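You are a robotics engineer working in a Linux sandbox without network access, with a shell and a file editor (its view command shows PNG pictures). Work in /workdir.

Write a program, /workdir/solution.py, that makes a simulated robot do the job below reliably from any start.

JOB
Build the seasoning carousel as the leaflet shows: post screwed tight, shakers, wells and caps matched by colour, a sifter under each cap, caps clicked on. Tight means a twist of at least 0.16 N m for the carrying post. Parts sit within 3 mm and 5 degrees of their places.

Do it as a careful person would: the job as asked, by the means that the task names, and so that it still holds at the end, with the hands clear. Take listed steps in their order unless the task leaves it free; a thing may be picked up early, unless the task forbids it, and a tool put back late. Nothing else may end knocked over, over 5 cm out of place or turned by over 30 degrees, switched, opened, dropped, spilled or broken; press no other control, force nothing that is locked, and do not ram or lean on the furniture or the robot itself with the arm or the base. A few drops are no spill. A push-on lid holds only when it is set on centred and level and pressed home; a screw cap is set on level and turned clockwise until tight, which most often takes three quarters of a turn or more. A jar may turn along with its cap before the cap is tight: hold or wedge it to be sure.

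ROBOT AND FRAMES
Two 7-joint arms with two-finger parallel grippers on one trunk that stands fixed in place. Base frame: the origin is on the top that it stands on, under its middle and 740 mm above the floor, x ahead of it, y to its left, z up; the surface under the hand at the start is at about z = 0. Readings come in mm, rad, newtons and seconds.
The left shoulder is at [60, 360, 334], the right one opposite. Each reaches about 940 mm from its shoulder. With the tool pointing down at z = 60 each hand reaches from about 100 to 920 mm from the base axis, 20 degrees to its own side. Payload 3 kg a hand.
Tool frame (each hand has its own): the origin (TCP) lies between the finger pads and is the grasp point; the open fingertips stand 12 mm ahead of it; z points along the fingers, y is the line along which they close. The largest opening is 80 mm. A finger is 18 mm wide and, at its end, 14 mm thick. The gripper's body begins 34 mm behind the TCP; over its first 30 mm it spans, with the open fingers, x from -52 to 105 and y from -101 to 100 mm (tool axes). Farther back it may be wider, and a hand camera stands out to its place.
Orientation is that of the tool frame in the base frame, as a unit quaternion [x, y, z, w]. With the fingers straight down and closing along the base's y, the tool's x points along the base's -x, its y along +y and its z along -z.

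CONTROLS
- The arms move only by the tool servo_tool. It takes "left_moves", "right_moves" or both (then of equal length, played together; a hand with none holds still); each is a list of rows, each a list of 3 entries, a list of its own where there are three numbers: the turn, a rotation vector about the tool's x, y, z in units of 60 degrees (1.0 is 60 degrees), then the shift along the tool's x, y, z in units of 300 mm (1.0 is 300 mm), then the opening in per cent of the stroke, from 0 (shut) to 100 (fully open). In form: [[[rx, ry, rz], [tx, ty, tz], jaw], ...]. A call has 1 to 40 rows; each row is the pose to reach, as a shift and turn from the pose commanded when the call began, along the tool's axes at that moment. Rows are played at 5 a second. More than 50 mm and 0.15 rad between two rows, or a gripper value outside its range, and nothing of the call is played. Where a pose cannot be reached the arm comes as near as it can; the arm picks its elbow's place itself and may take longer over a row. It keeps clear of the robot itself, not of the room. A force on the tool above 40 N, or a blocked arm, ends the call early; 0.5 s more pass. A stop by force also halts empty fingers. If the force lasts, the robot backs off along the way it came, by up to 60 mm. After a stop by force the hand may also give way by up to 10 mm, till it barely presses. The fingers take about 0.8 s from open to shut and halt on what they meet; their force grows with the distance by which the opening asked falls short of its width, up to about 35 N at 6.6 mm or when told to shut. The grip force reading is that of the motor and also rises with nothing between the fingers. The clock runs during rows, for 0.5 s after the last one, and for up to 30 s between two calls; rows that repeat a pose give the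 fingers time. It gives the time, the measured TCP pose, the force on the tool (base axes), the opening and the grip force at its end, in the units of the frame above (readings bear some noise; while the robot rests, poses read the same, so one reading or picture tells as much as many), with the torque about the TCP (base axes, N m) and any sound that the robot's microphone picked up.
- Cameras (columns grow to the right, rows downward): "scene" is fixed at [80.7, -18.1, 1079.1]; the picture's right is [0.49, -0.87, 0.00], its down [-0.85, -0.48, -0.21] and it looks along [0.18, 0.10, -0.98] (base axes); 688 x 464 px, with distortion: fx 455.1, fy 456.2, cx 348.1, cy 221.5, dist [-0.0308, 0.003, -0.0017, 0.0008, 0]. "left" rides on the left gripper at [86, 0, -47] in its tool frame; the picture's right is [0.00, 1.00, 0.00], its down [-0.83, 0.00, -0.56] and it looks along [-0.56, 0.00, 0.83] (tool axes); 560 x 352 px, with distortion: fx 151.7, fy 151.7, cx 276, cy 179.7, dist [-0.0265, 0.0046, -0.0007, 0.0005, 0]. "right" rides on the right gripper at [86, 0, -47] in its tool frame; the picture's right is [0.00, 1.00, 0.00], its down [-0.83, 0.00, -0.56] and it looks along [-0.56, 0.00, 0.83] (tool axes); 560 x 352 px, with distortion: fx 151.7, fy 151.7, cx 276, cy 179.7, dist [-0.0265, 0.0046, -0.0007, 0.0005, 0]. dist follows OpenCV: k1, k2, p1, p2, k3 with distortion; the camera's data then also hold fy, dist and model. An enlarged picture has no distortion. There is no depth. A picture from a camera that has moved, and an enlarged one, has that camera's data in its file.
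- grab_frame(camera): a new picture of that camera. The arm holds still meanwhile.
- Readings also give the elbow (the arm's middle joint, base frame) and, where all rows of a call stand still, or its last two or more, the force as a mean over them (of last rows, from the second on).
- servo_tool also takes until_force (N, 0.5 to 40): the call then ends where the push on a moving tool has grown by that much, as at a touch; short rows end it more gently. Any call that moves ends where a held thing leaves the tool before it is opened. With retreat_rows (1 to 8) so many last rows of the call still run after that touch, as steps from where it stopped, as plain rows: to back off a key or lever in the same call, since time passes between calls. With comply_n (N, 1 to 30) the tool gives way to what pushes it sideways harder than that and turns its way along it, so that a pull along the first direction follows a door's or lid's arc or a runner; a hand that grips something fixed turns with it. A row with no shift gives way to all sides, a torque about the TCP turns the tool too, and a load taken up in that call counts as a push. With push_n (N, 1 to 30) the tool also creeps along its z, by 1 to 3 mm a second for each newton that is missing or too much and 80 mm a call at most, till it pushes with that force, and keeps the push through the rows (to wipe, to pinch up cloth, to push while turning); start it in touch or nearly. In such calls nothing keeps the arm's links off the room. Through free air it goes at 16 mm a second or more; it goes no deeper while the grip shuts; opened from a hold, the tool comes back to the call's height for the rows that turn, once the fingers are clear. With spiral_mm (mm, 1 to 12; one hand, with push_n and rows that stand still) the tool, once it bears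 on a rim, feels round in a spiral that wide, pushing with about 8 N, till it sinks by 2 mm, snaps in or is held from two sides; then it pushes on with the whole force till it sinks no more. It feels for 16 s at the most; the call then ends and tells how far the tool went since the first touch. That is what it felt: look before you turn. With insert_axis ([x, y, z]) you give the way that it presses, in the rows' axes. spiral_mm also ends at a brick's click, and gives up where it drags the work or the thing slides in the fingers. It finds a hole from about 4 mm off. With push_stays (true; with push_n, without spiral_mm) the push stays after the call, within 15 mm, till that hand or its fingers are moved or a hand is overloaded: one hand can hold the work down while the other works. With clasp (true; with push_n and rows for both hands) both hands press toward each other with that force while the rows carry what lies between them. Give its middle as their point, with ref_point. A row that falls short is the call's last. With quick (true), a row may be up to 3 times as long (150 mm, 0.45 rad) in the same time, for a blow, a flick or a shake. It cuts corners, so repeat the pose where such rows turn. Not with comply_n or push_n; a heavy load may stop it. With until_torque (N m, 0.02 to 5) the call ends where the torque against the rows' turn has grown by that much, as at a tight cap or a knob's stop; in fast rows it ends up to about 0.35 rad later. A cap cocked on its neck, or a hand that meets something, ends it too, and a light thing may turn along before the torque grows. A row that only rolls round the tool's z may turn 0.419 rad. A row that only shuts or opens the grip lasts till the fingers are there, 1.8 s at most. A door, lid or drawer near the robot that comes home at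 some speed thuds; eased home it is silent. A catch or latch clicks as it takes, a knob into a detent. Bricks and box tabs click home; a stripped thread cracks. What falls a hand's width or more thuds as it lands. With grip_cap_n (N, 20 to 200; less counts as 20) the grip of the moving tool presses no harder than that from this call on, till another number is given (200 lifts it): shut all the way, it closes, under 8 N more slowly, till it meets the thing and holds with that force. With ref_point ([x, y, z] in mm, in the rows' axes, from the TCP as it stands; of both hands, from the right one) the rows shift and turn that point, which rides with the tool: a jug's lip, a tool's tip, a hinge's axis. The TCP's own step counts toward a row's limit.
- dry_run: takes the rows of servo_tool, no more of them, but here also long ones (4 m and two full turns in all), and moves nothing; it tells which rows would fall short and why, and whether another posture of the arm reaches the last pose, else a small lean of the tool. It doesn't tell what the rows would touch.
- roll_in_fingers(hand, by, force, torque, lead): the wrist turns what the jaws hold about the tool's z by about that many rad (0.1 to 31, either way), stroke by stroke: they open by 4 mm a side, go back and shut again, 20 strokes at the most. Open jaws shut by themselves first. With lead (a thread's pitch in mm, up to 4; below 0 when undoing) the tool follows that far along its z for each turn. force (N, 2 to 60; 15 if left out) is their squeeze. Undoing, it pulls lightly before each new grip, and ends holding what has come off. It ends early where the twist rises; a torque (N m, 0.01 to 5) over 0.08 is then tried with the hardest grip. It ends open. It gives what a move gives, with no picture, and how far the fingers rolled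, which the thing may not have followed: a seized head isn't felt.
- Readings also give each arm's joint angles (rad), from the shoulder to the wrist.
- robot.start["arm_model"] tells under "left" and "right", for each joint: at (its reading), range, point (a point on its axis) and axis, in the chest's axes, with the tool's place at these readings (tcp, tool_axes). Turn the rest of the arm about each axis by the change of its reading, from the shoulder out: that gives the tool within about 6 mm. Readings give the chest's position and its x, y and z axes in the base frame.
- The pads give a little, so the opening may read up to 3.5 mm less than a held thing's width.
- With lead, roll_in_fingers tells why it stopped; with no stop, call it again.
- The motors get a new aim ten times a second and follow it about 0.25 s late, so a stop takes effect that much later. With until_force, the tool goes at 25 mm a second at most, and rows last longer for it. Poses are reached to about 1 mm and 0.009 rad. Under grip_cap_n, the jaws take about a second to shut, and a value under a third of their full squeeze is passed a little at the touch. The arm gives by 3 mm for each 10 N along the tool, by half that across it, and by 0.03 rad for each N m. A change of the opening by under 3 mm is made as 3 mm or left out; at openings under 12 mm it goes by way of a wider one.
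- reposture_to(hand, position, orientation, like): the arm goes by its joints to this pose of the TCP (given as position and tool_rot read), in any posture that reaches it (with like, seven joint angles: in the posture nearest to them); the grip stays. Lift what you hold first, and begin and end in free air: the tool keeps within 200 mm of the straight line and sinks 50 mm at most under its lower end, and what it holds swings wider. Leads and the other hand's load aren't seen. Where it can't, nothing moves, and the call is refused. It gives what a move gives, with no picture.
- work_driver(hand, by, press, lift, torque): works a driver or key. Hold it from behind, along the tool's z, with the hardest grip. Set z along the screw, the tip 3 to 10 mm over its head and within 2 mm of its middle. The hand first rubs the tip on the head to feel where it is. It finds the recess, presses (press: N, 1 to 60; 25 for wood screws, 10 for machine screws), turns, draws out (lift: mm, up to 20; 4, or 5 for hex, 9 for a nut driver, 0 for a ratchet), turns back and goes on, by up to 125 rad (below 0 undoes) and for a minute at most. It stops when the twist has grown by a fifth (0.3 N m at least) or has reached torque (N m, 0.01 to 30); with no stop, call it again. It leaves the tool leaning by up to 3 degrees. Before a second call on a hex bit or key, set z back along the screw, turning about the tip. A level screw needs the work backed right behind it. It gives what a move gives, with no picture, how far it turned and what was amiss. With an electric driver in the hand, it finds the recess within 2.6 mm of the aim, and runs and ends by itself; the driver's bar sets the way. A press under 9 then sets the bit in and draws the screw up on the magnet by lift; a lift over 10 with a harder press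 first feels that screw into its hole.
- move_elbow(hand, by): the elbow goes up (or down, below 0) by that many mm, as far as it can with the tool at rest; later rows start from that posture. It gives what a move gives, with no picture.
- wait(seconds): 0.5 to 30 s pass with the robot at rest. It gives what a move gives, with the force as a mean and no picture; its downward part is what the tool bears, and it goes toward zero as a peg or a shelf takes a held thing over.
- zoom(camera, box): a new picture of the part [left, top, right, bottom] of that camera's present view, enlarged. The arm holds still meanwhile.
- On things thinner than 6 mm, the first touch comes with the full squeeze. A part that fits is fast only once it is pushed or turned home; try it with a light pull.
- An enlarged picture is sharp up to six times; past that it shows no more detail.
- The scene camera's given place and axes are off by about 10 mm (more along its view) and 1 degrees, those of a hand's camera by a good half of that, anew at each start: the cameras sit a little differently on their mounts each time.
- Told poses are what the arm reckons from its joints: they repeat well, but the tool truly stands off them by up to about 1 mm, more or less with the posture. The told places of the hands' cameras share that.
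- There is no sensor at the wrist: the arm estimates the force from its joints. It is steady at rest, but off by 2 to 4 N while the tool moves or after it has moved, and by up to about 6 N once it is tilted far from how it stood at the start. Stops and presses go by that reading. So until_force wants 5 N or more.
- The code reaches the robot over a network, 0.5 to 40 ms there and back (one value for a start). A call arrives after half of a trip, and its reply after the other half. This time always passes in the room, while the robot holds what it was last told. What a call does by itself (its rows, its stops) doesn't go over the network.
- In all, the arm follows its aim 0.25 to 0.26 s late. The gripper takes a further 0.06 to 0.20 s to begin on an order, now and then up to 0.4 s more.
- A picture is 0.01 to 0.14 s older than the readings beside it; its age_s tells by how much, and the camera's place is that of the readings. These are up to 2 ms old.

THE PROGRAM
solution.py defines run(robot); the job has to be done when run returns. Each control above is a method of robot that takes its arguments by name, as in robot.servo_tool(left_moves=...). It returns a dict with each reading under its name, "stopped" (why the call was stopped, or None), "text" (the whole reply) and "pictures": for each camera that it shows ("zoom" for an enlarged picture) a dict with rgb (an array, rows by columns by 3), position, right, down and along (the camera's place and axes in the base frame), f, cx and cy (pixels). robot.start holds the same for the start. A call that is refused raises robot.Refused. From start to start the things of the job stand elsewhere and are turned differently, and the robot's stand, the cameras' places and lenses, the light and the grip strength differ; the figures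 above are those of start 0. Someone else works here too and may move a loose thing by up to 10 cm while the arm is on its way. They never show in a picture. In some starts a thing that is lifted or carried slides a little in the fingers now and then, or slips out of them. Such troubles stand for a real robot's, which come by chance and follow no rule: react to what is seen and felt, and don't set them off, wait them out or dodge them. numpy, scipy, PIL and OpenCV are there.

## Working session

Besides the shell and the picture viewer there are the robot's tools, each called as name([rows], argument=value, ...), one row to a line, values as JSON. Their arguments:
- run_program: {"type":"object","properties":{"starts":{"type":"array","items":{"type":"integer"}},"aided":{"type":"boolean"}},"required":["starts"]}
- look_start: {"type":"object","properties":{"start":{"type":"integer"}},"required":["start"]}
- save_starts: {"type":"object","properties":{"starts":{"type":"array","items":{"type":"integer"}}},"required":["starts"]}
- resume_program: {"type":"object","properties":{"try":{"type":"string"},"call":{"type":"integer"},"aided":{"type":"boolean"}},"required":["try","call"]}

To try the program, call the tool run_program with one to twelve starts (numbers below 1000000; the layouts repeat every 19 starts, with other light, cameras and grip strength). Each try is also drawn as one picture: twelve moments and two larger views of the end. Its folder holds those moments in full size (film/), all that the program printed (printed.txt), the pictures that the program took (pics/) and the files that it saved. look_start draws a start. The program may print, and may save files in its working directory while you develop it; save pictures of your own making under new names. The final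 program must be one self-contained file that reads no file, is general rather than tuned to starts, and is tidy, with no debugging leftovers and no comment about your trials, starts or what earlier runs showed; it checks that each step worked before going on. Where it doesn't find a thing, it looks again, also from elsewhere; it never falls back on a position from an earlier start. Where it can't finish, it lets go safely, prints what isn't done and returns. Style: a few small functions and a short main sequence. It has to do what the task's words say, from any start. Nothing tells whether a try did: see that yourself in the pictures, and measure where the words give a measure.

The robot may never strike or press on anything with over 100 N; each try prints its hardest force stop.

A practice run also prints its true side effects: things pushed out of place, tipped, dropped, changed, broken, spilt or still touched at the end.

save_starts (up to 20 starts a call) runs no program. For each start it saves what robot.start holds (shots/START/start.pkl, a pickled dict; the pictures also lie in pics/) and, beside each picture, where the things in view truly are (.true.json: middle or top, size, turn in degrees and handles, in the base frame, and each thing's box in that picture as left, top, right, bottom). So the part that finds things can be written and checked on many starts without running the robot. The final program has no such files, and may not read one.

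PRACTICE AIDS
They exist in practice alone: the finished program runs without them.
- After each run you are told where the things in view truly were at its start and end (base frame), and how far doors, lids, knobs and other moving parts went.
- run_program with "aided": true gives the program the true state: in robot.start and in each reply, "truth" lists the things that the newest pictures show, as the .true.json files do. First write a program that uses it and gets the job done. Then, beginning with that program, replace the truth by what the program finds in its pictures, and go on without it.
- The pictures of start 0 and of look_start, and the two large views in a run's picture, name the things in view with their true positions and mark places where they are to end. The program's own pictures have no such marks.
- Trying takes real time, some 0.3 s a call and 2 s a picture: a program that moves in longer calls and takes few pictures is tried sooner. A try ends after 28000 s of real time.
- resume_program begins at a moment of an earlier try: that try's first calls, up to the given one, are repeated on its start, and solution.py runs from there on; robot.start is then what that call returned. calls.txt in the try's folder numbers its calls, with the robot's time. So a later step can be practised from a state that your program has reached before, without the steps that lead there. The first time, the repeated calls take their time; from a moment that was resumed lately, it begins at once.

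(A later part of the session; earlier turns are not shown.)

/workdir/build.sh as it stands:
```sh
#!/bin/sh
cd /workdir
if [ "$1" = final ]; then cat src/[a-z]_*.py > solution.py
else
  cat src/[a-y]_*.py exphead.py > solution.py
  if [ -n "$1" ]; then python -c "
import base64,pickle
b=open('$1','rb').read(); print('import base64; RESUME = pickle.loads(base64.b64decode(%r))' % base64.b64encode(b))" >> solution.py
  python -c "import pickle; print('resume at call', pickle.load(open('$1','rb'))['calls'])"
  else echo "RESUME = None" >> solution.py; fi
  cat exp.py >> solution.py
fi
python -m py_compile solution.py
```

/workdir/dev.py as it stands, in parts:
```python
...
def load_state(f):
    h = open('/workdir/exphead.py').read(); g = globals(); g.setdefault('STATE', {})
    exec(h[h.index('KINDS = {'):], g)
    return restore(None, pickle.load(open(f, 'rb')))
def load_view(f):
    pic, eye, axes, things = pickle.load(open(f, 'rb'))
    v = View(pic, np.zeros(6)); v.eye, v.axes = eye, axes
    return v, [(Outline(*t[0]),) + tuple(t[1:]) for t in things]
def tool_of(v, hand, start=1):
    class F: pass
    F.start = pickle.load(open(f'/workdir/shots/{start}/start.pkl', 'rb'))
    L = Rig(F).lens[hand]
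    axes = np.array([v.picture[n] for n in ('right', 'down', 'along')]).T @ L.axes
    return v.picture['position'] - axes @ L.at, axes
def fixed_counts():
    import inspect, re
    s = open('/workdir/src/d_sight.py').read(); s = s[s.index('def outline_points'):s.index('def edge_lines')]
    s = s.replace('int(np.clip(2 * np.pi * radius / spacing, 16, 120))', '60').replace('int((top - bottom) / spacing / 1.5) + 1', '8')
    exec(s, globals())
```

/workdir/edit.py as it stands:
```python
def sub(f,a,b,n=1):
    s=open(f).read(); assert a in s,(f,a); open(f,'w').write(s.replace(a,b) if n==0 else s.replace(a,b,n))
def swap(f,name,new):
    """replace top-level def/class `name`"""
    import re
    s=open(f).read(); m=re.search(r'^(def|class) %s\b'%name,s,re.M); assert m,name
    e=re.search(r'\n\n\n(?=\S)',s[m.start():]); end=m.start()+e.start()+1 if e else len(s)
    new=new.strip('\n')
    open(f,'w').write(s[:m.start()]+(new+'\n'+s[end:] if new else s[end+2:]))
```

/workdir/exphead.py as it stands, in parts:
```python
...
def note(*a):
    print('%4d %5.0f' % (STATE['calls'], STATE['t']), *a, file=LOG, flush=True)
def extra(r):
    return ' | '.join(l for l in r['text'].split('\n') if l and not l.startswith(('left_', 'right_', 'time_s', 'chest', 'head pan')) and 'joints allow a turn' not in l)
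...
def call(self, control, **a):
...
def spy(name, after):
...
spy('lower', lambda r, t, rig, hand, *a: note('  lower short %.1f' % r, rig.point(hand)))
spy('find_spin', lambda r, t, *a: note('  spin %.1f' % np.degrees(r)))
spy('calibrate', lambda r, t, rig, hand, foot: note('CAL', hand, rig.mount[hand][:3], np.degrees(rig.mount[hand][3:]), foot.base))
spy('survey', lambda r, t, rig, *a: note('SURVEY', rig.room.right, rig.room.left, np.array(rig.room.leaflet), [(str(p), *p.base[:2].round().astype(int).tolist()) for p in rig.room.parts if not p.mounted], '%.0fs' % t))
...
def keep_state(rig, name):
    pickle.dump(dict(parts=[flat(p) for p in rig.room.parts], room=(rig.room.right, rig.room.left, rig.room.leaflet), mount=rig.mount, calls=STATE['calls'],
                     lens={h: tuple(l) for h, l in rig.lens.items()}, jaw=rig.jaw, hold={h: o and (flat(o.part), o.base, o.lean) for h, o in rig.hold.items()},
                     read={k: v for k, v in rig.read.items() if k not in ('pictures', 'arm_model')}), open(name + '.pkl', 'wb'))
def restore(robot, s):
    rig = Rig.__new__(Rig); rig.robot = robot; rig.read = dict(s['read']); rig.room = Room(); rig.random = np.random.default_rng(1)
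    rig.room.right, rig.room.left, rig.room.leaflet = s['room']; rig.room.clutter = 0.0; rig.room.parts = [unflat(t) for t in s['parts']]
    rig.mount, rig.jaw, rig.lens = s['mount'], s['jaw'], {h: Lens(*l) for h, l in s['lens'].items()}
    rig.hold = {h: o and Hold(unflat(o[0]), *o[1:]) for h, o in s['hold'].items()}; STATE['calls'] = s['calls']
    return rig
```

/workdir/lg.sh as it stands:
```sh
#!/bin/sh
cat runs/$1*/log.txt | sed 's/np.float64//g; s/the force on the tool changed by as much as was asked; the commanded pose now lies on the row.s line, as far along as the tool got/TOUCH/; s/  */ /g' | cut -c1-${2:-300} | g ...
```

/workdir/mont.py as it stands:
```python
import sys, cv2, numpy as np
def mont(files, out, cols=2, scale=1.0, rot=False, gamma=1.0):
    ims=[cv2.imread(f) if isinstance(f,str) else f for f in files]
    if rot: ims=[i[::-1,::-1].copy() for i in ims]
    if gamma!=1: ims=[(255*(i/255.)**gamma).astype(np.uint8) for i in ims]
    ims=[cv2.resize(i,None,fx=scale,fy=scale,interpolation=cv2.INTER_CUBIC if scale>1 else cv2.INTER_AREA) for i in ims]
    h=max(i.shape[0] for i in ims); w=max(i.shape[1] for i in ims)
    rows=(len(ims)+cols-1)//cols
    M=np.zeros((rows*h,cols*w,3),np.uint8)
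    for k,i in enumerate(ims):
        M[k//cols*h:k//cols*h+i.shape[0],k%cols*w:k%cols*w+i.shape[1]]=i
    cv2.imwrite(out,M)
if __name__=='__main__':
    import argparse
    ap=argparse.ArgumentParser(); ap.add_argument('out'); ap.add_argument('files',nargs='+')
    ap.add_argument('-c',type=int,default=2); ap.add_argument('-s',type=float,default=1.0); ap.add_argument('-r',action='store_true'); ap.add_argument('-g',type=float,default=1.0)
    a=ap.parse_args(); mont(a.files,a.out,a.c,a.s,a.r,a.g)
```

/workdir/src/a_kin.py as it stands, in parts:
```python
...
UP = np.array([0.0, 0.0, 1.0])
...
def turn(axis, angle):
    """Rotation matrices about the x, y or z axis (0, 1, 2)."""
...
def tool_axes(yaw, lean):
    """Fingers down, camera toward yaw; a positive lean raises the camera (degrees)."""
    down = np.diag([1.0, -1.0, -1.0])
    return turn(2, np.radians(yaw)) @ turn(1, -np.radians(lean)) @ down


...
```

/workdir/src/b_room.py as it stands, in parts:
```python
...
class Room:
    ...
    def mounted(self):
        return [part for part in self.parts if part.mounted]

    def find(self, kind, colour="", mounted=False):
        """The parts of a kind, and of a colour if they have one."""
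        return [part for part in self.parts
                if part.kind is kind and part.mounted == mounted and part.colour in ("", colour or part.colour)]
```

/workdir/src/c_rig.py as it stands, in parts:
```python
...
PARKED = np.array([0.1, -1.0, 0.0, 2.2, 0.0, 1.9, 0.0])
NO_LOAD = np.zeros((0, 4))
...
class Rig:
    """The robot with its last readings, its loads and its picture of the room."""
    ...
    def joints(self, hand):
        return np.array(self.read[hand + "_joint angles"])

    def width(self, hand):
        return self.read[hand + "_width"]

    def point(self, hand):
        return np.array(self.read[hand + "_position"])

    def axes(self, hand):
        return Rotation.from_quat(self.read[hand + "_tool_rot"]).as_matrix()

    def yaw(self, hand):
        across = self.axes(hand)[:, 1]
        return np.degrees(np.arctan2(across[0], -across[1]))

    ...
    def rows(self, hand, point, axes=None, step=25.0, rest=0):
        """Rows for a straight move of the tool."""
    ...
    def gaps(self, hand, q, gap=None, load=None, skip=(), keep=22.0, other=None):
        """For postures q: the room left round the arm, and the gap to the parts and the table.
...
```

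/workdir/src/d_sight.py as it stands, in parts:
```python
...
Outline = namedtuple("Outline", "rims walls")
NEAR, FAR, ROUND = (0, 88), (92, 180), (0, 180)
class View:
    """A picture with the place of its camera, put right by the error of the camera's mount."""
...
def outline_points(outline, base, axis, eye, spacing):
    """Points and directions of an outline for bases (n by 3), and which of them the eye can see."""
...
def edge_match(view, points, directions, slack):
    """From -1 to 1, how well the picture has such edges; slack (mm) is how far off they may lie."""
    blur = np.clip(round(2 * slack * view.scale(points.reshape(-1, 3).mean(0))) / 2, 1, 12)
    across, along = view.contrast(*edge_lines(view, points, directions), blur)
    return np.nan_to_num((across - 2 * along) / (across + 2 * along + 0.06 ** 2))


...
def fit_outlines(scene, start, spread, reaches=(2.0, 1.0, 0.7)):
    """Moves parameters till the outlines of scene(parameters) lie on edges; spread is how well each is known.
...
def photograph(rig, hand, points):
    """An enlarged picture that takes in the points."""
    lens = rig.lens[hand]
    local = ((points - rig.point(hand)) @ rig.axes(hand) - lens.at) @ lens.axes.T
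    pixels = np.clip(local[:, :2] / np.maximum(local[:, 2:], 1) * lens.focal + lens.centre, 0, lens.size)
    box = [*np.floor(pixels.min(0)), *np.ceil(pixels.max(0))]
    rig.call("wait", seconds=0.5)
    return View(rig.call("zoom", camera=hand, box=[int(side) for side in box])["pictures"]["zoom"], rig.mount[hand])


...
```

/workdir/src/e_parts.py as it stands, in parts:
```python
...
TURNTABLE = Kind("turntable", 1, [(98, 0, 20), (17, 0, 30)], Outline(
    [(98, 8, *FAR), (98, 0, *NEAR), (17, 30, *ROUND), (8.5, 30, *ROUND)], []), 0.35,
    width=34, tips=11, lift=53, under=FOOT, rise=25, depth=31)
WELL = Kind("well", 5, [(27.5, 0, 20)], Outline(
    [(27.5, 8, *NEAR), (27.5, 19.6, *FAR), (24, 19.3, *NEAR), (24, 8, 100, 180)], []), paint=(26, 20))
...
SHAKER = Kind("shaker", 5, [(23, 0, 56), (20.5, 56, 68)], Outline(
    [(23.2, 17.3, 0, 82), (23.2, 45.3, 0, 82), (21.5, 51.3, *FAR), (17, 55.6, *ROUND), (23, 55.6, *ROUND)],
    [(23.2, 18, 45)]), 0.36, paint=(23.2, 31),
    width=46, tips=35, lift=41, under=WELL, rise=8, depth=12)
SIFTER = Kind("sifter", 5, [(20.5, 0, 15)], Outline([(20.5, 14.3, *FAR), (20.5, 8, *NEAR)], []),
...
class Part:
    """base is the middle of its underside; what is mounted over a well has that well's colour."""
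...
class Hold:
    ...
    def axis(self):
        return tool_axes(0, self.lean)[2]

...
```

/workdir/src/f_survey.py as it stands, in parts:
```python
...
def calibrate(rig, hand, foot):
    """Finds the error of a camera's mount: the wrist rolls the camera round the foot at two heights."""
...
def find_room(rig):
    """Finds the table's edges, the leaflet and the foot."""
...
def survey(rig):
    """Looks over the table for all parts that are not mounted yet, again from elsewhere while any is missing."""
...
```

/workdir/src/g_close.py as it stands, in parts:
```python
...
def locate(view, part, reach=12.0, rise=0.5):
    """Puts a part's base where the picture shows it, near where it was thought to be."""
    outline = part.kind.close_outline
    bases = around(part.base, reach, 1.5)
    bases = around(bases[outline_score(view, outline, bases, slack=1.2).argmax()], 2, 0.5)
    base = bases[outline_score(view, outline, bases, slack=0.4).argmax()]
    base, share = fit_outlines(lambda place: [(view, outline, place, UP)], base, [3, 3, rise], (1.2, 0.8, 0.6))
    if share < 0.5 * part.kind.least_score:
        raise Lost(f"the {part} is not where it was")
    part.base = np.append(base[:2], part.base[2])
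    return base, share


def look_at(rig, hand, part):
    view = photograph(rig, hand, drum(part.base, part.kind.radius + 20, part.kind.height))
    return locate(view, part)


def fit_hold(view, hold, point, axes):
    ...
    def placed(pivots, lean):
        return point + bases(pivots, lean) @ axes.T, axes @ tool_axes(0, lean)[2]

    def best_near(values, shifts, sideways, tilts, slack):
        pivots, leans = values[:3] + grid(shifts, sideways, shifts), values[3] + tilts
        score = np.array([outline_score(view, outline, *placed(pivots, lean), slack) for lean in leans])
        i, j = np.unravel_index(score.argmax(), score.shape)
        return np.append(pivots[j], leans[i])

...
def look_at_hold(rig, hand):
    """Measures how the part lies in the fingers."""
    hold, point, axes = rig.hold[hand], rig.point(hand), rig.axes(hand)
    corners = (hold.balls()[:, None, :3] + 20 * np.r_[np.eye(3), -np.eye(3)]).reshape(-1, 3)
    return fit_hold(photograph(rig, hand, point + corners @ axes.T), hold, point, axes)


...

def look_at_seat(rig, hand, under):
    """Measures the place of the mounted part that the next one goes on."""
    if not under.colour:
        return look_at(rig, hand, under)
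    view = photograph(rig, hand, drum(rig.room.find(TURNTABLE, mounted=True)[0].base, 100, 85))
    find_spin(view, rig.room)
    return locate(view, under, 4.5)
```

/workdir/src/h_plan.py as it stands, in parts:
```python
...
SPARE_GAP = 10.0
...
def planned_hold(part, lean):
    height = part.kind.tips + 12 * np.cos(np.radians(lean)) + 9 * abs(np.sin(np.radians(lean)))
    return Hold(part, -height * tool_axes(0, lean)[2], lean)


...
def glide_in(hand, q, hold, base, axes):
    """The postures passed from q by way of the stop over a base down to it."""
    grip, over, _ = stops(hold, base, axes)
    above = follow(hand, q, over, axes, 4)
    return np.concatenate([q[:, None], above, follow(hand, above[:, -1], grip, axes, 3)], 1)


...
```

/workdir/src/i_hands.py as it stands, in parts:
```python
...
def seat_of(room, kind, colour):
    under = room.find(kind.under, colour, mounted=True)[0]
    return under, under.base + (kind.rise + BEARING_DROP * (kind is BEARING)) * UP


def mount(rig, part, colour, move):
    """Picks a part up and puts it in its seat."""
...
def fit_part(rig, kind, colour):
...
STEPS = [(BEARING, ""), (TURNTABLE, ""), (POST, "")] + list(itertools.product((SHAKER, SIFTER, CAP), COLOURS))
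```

```bash
cd /workdir && python - <<'E'
from edit import *
f='src/d_sight.py'
sub(f,'''    return View(rig.call("zoom", camera=hand, box=[int(side) for side in box])["pictures"]["zoom"], rig.mount[hand])''',
'''    picture = rig.call("zoom", camera=hand, box=[int(side) for side in box])["pictures"]["zoom"]
    return View(dict(picture, position=rig.point(hand) + rig.axes(hand) @ lens.at), rig.mount[hand])''')
sub(f,'''"""An enlarged picture that takes in the points."""''','''"""An enlarged picture that takes in the points, placed in the frame of the tool's readings."""''')
swap(f,'outline_score','''
def outline_match(view, outline, bases, axis, slack):
    """For each base: how many of the outline's points lie on edges, and how many could be seen."""
    points, directions, shown = outline_points(outline, bases, axis, view.eye, 3.0 + slack)
    return (edge_match(view, points, directions, slack) * shown).sum(1), shown.sum(1)


def outline_score(view, outline, bases, axis=UP, slack=1.0):
    matched, shown = outline_match(view, outline, bases, axis, slack)
    return matched / np.maximum(shown, 1)
''')
f='src/g_close.py'
sub(f,"score = np.array([outline_score(view, outline, *placed(pivots, lean), slack) for lean in leans])","score = np.array([outline_match(view, outline, *placed(pivots, lean), slack)[0] for lean in leans])")
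swap(f,'find_spin','')
swap(f,'look_at_seat','''
def look_at_seat(rig, hand, under):
    """Measures the place of the mounted part that the next one goes on; the turntable may have turned a little."""
    was = under.base
    look_at(rig, hand, under)
    if under.colour:
        centre = rig.room.find(TURNTABLE, mounted=True)[0].base
        spin = turn(2, np.angle(complex(*(under.base - centre)[:2]) / complex(*(was - centre)[:2])))
        for part in rig.room.mounted():
            if part.colour and part is not under:
                part.base = centre + spin @ (part.base - centre)
''')
sub('exphead.py',"spy('find_spin', lambda r, t, *a: note('  spin %.1f' % np.degrees(r)))\n","")
E
cat > tmp/t2.py <<'E'
exec(open('dev.py').read())
fixed_counts()
V=[]
for r,f,lean in [('018','004_hold_yellow_shaker',15),('018','009_hold_red_shaker',-15),('018','014_hold_black_shaker',0),('017','014_hold_blue_shaker',0)]:
    v,t=load_view(f'runs/{r}_start1/ov/{f}.pkl'); point,axes=tool_of(v,'left')
    h=planned_hold(Part(SHAKER,np.zeros(3)),lean); V.append((v,point+axes@(h.base+[0,1,-.9]),axes@h.axis()))
for f in sorted(glob.glob('runs/01[78]_start1/ov/*shaker.pkl')):
    if 'hold' in f: continue
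    v,t=load_view(f); b=t[0][1].copy(); b[2]=33*(b[2]>10); V.append((v,b,UP))
R=[(23.2,17.3,0,82),(23.2,45.3,0,82),(21.5,51.3,*FAR),(21.5,51.3,*NEAR),(17,55.6,*FAR),(17,55.6,*NEAR),(23,55.6,*NEAR),(23,55.6,*FAR),(17,68,*NEAR),(17,68,*FAR),(20.5,68,*NEAR),(20.5,68,*FAR),(20.5,56,*NEAR),(23,0,0,82),(21.5,3,0,82)]
W=[(23.2,18,45)]
n=len(R)
def O(p): return Outline([(r[0]+p[2*k],r[1]+p[2*k+1],*r[2:]) for k,r in enumerate(R)],W)
def scene(p): return [(v,O(p),b+p[2*n+3*k:2*n+3+3*k],a) for k,(v,b,a) in enumerate(V)]
p,q=fit_outlines(scene,np.zeros(2*n+3*len(V)),[.15,.6]*n+[1,1,1]*4+[1,1,.1]*(len(V)-4),(1.2,1,.6,.5,.4))
print(p[2*n:].reshape(-1,3)[:6],q)
for k,r in enumerate(O(p).rims):
    print(np.round(r,2), np.array([outline_score(v,Outline([r],[]),b[None],a,0.4)[0] for v,_,b,a in scene(p)]))
E
python tmp/t2.py
```

```text
[[ 0.47 -0.23 -0.59]
 [-1.07 -0.7  -0.68]
 [-0.05  0.13 -0.31]
 [-0.27 -0.73 -0.39]
 [-0.07  0.04 -0.  ]
 [ 0.02  0.01  0.01]] 0.5315463525615626
[23.17 17.57  0.   82.  ] [0.99 0.86 0.91 0.98 0.99 0.99 0.92 0.   0.99 0.   0.97 0.97 0.86 0.95 0.91 0.98 0.97 0.97]
[23.2  45.74  0.   82.  ] [0.95 0.92 0.56 0.83 0.92 0.89 0.92 0.   0.99 0.   0.96 0.86 0.9  0.76 0.74 0.98 0.93 0.88]
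[ 21.51  51.81  92.   180.  ] [0.68 0.6  0.64 0.47 0.9  0.72 0.85 0.91 0.86 0.94 0.84 0.83 0.69 0.79 0.79 0.79 0.74 0.74]
[21.52 51.85  0.   88.  ] [0.73 0.41 0.22 0.71 0.92 0.63 0.94 0.92 0.54 0.   0.73 0.24 0.12 0.7  0.4  0.6  0.32 0.26]
[ 17.02  55.75  92.   180.  ] [0.74 0.24 0.13 0.44 0.38 0.52 0.45 0.74 0.83 0.85 0.82 0.79 0.57 0.9  0.7  0.93 0.83 0.72]
[16.97 55.78  0.   88.  ] [0.4  0.49 0.18 0.29 0.56 0.16 0.56 0.9  0.32 0.   0.68 0.66 0.49 0.63 0.45 0.33 0.31 0.13]
[22.96 55.74  0.   88.  ] [0.63 0.95 0.38 0.57 0.86 0.48 0.9  0.85 0.63 0.   0.84 0.56 0.77 0.88 0.86 0.7  0.48 0.49]
[ 23.02  55.93  92.   180.  ] [0.36 0.1  0.02 0.41 0.64 0.5  0.77 0.78 0.6  0.94 0.62 0.49 0.57 0.73 0.46 0.75 0.57 0.48]
[17.03 67.46  0.   88.  ] [0.82 0.   0.36 0.62 0.81 0.46 0.61 0.95 0.92 0.   0.96 0.36 0.77 0.93 0.78 0.94 0.9  0.44]
[ 16.91  68.37  92.   180.  ] [0.36 0.   0.36 0.55 0.12 0.17 0.6  0.72 0.13 0.89 0.34 0.12 0.39 0.42 0.24 0.41 0.14 0.11]
[20.5  67.92  0.   88.  ] [0.45 0.   0.33 0.62 0.68 0.3  0.77 0.58 0.24 0.   0.68 0.35 0.48 0.79 0.51 0.72 0.37 0.42]
[ 20.55  67.99  92.   180.  ] [0.77 0.   0.43 0.66 0.83 0.82 0.84 0.83 0.85 0.93 0.81 0.82 0.68 0.71 0.79 0.79 0.86 0.85]
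[20.54 55.86  0.   88.  ] [0.39 0.88 0.6  0.56 0.75 0.26 0.76 0.61 0.76 0.   0.79 0.61 0.64 0.9  0.72 0.62 0.86 0.84]
[23.    0.12  0.   82.  ] [ 0.71  0.63  0.53  0.63  0.84  0.8   0.74  0.    0.27  0.    0.85  0.79 -0.06  0.66  0.57  0.1   0.65  0.68]
[21.55  2.69  0.   82.  ] [0.74 0.9  0.95 0.78 0.44 0.59 0.38 0.   0.57 0.   0.8  0.82 0.31 0.58 0.72 0.88 0.72 0.75]
```

```bash
cd /workdir && python - <<'E'
from edit import *
f='src/e_parts.py'
sub(f,'''[(23.2, 17.3, 0, 82), (23.2, 45.3, 0, 82), (21.5, 51.3, *FAR), (17, 55.6, *ROUND), (23, 55.6, *ROUND)],''','''[(23.2, 17.7, 0, 82), (23.2, 45.8, 0, 82), (21.5, 51.9, *FAR), (17, 55.9, *ROUND), (23, 55.9, *ROUND)],''')
sub(f,"under=WELL, rise=8, depth=12)","under=WELL, rise=8, depth=12,\n    details=((17, 68, *NEAR), (20.5, 68, *FAR), (20.5, 56, *NEAR), (21.5, 3, 0, 82), (23, 0, 0, 82)))")
E
cat > exp.py <<'E'
def click_on(rig, hand):
    p = rig.point(hand)
    for k in range(16):
        r = rig.call('servo_tool', **{hand + '_moves': rig.rows(hand, rig.point(hand) - 1.5 * UP, rest=3)})
        note('push', k, rig.point(hand) - p, np.array(r[hand + '_ft_force']), rig.width(hand), extra(r))
        if r[hand + '_ft_force'][2] > 30 or r['stopped']: break
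    look_at_hold(rig, hand)
def run(robot):
    rig = restore(robot, RESUME) if RESUME else Rig(robot)
    try:
        if not RESUME:
            find_room(rig)
            for hand in ('right', 'left'): calibrate(rig, hand, rig.room.parts[0])
            survey(rig)
        for k, (kind, colour) in enumerate(STEPS[:15]):
            if rig.room.find(kind, colour, mounted=True): continue
            keep_state(rig, 'state%02d' % k); note('STEP', k, kind.name, colour)
            fit_part(rig, kind, colour)
        keep_state(rig, 'state%02d' % (k + 1))
    except Exception:
        note(traceback.format_exc()[-500:]); print('failed'); keep_state(rig, 'failed')
E
./build.sh
```

```text
(no output)
```

run_program(starts=[1,2])

```text
start 1: the program ran to its end; ended at 204 s after 140 calls; force stops 0; side effects: none; picture: runs/019_start1/film.png
truly, at the start (base frame, mm): thrust bearing middle [301.0, -636.0, 5.0], turned -70.0 degrees; turntable middle [380.0, -425.0, 15.0], turned -70.0 degrees; salt shaker middle [406.0, 31.0, 34.0], turned -76.0 degrees; sifter middle [300.0, -86.0, 8.0], turned -66.0 degrees; sugar shaker middle [361.0, 238.0, 34.0], turned -125.0 degrees; sifter middle [178.0, -30.0, 8.0], turned -106.0 degrees; chilli shaker middle [402.0, -73.0, 34.0], turned -110.0 degrees; sifter middle [133.0, 64.0, 8.0], turned -81.0 degrees; pepper shaker middle [286.0, 82.0, 34.0], turned -97.0 degrees; sifter middle [287.0, 151.0, 8.0], turned -94.0 degrees; cumin shaker middle [328.0, 8.0, 34.0], turned -117.0 degrees; sifter middle [152.0, 190.0, 8.0], turned -68.0 degrees; carrying post middle [372.0, -633.0, 54.0], turned -79.0 degrees; shaker cap middle [157.0, -567.0, 11.0], turned -90.0 degrees; shaker cap middle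 [181.0, -323.0, 11.0], turned -111.0 degrees; shaker cap middle [211.0, -417.0, 11.0], turned -114.0 degrees
truly, at the end (base frame, mm): thrust bearing middle [301.0, -210.0, 21.0], turned 55.0 degrees; turntable middle [380.0, -425.0, 15.0], turned -70.0 degrees; salt shaker middle [406.0, 31.0, 34.0], turned -76.0 degrees; sifter middle [265.0, -44.0, 8.0], turned -71.0 degrees; sugar shaker middle [361.0, 238.0, 34.0], turned -125.0 degrees; sifter middle [178.0, -30.0, 8.0], turned -106.0 degrees; chilli shaker middle [402.0, -73.0, 34.0], turned -110.0 degrees; sifter middle [133.0, 64.0, 8.0], turned -81.0 degrees; pepper shaker middle [286.0, 82.0, 34.0], turned -97.0 degrees; sifter middle [287.0, 151.0, 8.0], turned -94.0 degrees; sifter middle [152.0, 190.0, 8.0], turned -68.0 degrees; carrying post middle [372.0, -633.0, 54.0], turned -79.0 degrees; shaker cap middle [157.0, -567.0, 11.0], turned -90.0 degrees; shaker cap middle [181.0, -323.0, 11.0], turned -111.0 degrees; shaker cap middle [211.0, -417.0, 11.0], turned -114.0 degrees; shaker cap middle [130.0, -643.0, 11.0], turned -63.0 degrees
failed

start 2: the program ran to its end; ended at 257 s after 174 calls; force stops 0; side effects: sc table is still touched; picture: runs/019_start2/film.png
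truly, at the start (base frame, mm): thrust bearing middle [334.0, -642.0, 5.0], turned -118.0 degrees; turntable middle [414.0, -427.0, 15.0], turned -72.0 degrees; salt shaker middle [421.0, 18.0, 34.0], turned -83.0 degrees; sifter middle [174.0, -93.0, 8.0], turned -81.0 degrees; sugar shaker middle [298.0, 237.0, 34.0], turned -62.0 degrees; sifter middle [215.0, -27.0, 8.0], turned -62.0 degrees; chilli shaker middle [411.0, -159.0, 34.0], turned -86.0 degrees; sifter middle [290.0, -62.0, 8.0], turned -94.0 degrees; pepper shaker middle [401.0, 117.0, 34.0], turned -76.0 degrees; sifter middle [226.0, 71.0, 8.0], turned -66.0 degrees; cumin shaker middle [340.0, 35.0, 34.0], turned -112.0 degrees; sifter middle [110.0, 213.0, 8.0], turned -63.0 degrees; carrying post middle [431.0, -642.0, 54.0], turned -120.0 degrees; shaker cap middle [141.0, -593.0, 11.0], turned -104.0 degrees; shaker cap middle [134.0, -230.0, 11.0], turned -82.0 degrees; shaker cap middle [198.0, -384.0, 11.0], turned -128.0 degrees
truly, at the end (base frame, mm): turntable middle [301.0, -211.0, 168.0], turned -27.0 degrees; salt shaker middle [421.0, 18.0, 34.0], turned -83.0 degrees; sifter middle [174.0, -93.0, 8.0], turned -81.0 degrees; sugar shaker middle [298.0, 237.0, 34.0], turned -62.0 degrees; sifter middle [215.0, -27.0, 8.0], turned -62.0 degrees; chilli shaker middle [399.0, 260.0, 34.0], turned -48.0 degrees; sifter middle [290.0, -62.0, 8.0], turned -94.0 degrees; pepper shaker middle [401.0, 117.0, 34.0], turned -76.0 degrees; sifter middle [226.0, 71.0, 8.0], turned -66.0 degrees; cumin shaker middle [340.0, 35.0, 34.0], turned -112.0 degrees; sifter middle [110.0, 213.0, 8.0], turned -63.0 degrees; carrying post middle [431.0, -642.0, 54.0], turned -120.0 degrees; shaker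 cap middle [134.0, -230.0, 11.0], turned -82.0 degrees; shaker cap middle [198.0, -384.0, 11.0], turned -128.0 degrees; shaker cap middle [220.0, -703.0, 11.0], turned -58.0 degrees; shaker cap middle [123.0, -484.0, 11.0], turned -75.0 degrees
failed
```

```bash
cd /workdir; ./lg.sh 019_start1 200; ./lg.sh 019_start2 200; python -c "
from mont import mont
import glob
mont(sorted(glob.glob('runs/019_start1/ov/*.jpg'))[-1:]+sorted(glob.glob('runs/019_start2/ov/*.jpg'))[-2:],'tmp/m.png',3,1)"
```

```text
 46 62 CAL right [-3.26 5.31 0.38] [-0.23 0.31 0.03] [ 300.2 -210.07 0. ]
 86 117 CAL left [-3.66 4.28 13.61] [ 0.3 0.05 -0.08] [ 300.4 -209.97 0. ]
 102 136 SURVEY -808.0 416.0 [ 521.01 -399.63 78. ] [('turntable', 380, -425), ('yellow cap', 181, -323), ('red cap', 212, -417), ('bearing', 301, -637), ('blue cap', 158, -568), ('black cap', 132, -6
 102 136 STEP 0 bearing 
 102 136 PLAN bearing [ 301. -637. 0.] -> [ 300.4 -209.97 23. ] ('right', 45, (2.2)) 7.3s
 106 157 locate bearing [ 301.09 -636.03 0.1 ] moved [0.09 0.97 0.1 ] q 0.87 #1
 109 159 locate bearing [ 301.05 -635.77 0.19] moved [-0.03 0.26 0.19] q 0.93 #2
 118 174 locate foot [ 300.03 -210.41 -0.01] moved [-0.37 -0.44 -0.01] q 0.43 #3
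 120 175 hold bearing dxyz,dlean [-1.04 -0.03 0.71 13.39] w 49.8 q 0.68 #4
 124 182 servo_tool right {'until_force': 7.0} [ 303.2 -211.6 62.7] F [ 0.1 -0.8 0.3] T [-0.06 0.01 0.21] w 49.8 stopped in row 12 (right hand): TOUCH
 124 182 lower short 22.5 [ 303.2 -211.6 62.7]
 129 188 locate bearing [ 301.22 -209.67 16.2 ] moved [1.18 0.74 0.2 ] q 0.83 #5
 129 188 STEP 1 turntable 
 129 188 PLAN sifter [299. -87. 0.] -> [420. 152. 0.] ('left', 0, (1.1)) 1.0s
 137 201 locate sifter [300.23 -85.7 0. ] moved [1.23 1.3 0. ] q 0.88 #6
 140 204 !! locate sifter [300.23 -85.7 0. ] the sifter is not where it was #7
 140 204 in shift
 pick(rig, part, move)
 File "solution.py", line 1145, in pick
 look_at(rig, hand, part)
 File "solution.py", line 941, in look_at
 return locate(view, part)
 File "solution.py", line 1305, in locate
 try: r = _locate(view, part, *a, **k)
 File "solution.py", line 934, in locate
 raise Lost(f"the {part} is not where it was")
<run_path>.Lost: the sifter is not where it was

 44 59 CAL right [ 7.34 -1.39 -10.35] [-0.11 -0.06 0.16] [ 300.33 -209.9 0. ]
 84 115 CAL left [0.7 1.45 0.6 ] [-0.11 -0.19 -0.19] [ 300.31 -210.18 0. ]
 100 135 SURVEY -820.0 404.0 [ 491.19 -298.97 180.98] [('turntable', 414, -428), ('red cap', 197, -384), ('blue cap', 140, -593), ('bearing', 333, -644), ('yellow cap', 134, -230), ('green cap', 123, 
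 100 135 STEP 0 bearing 
 100 135 PLAN bearing [ 333. -644. 0.] -> [ 300.31 -210.18 23. ] ('right', 45, (2.1)) 7.3s
 104 157 locate bearing [ 333.92 -642.69 0.25] moved [0.92 1.31 0.25] q 0.85 #1
 107 160 locate bearing [ 334.05 -642.63 0.31] moved [0.12 0.06 0.31] q 0.88 #2
 115 172 locate foot [ 300.45 -210.81 0.14] moved [ 0.14 -0.63 0.14] q 0.35 #3
 117 173 hold bearing dxyz,dlean [-1.24 -0.09 0.09 4.29] w 51.0 q 0.79 #4
 121 182 lower short -0.3 [ 300.6 -210.3 40. ]
 126 187 locate bearing [ 300.13 -210.29 16.29] moved [-0.32 0.51 0.29] q 0.85 #5
 126 187 STEP 1 turntable 
 126 187 PLAN red shaker [ 410. -159. 0.] -> [400. 260. 0.] ('left', 0, (1.1)) 1.4s
 132 197 locate red shaker [ 411.17 -159.36 -0.03] moved [ 1.17 -0.36 -0.03] q 0.78 #6
 135 200 locate red shaker [ 411.03 -159.48 0.05] moved [-0.14 -0.12 0.05] q 0.69 #7
 144 212 hold red shaker dxyz,dlean [ 0.44 -0. 0.97 -0.21] w 45.1 q 0.55 #8
 148 219 servo_tool left {'until_force': 7.0} [399.7 259.9 48.1] F [ 1.5 -0.4 1.9] T [-0.03 0.07 -0.17] w 45.1 stopped in row 10 (left hand): TOUCH
 148 219 lower short 0.1 [399.7 259.9 48.1]
 153 224 locate red shaker [399.42 259.9 0.02] moved [-0.58 -0.1 0.02] q 0.75 #9
 153 224 PLAN turntable [ 414. -428. 0.] -> [ 300.45 -210.81 25. ] ('right', 0, (2.7)) 2.3s
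 161 238 locate turntable [ 414.64 -426.86 0.07] moved [0.64 1.14 0.07] q 0.59 #10
 164 241 locate turntable [ 414.68 -427.31 0.23] moved [ 0.04 -0.45 0.23] q 0.47 #11
 174 257 hold turntable dxyz,dlean [-0.34 -0.44 0.38 0.14] w 33.5 q 0.42 #12
 174 257 !! lower no clear way in for the turntable
 174 257 File "solution.py", line 1213, in mount
 short = lower(rig, hand, seat_of(rig.room, kind, colour)[1])
 File "solution.py", line 1297, in g
 try: r = f(*a, **k)
 File "solution.py", line 1161, in lower
 axes, grip, over, _ = way_in(rig, hand, hold, base)
 File "solution.py", line 1127, in way_in
 raise Trouble(f"no clear way in for the {hold.part}")
<run_path>.Trouble: no clear way in for the turntable
```

View /workdir/tmp/m.png

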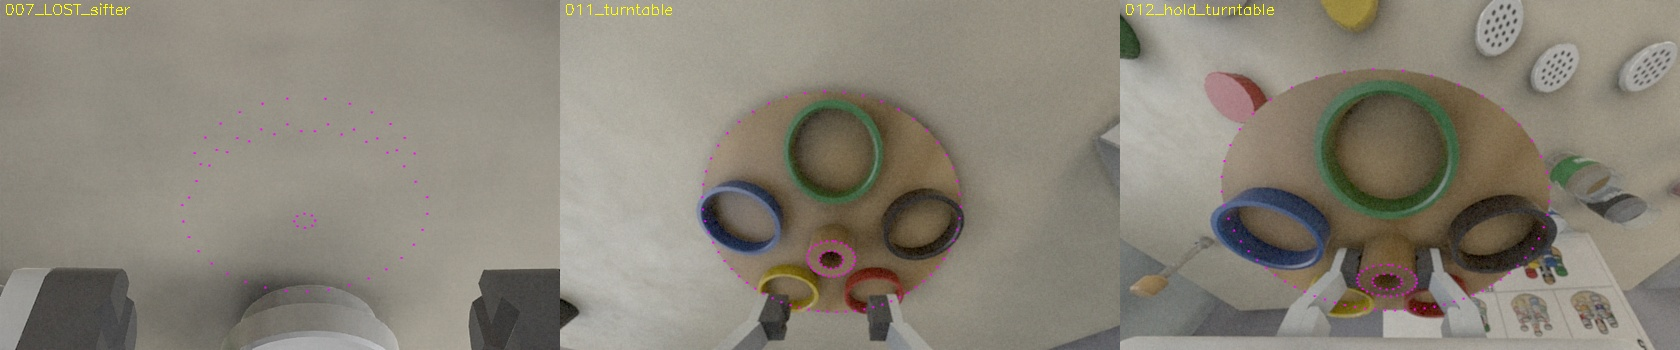

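```bash
cd /workdir && cat > tmp/t1.py <<'E'
exec(open('dev.py').read())
rig=load_state('runs/019_start2/failed.pkl'); hand='right'; hold=rig.hold[hand]
print(rig.joints(hand), rig.point(hand), rig.yaw(hand), rig.joints('left'))
axes = tool_axes(rig.yaw(hand), hold.lean)
q=glide_in(hand, rig.joints(hand)[None], hold, seat_of(rig.room,TURNTABLE,'')[1], axes)
print(q, rig.gaps(hand, q.reshape(-1, 7), hold.part.kind.width + SPARE_GAP, NO_LOAD, (hold.part,), 14.0, PARKED))
E
python tmp/t1.py; python -c "
from mont import mont
import glob
mont(sorted(glob.glob('runs/019_start*/ov/*hold_bearing.jpg')),'tmp/m.png',2,1.3)"
```

```text
[-0.53 -1.55  1.36  2.94  1.36  1.59 -0.21] [ 300.5 -211.1  176.1] 172.54703462567832 [ 0.1 -1.   0.   2.2 -0.   1.9  0. ]
[[[-0.53 -1.55  1.36  2.94  1.36  1.59 -0.21]
  [-0.52 -1.54  1.43  2.95  1.43  1.56 -0.21]
  [-0.52 -1.52  1.51  2.96  1.5   1.53 -0.21]
  [-0.53 -1.5   1.59  2.96  1.57  1.5  -0.21]
  [-0.54 -1.49  1.66  2.95  1.65  1.48 -0.22]
  [-0.55 -1.48  1.73  2.94  1.71  1.45 -0.22]
  [-0.57 -1.47  1.81  2.93  1.78  1.42 -0.23]
  [-0.59 -1.46  1.87  2.91  1.84  1.4  -0.24]]] (array([ 7.98,  7.79,  6.99,  5.54,  3.48,  1.17, -1.48, -4.32]), array([98.28, 80.06, 62.03, 44.47, 28.11, 16.3 , 12.94, 11.64]))
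```

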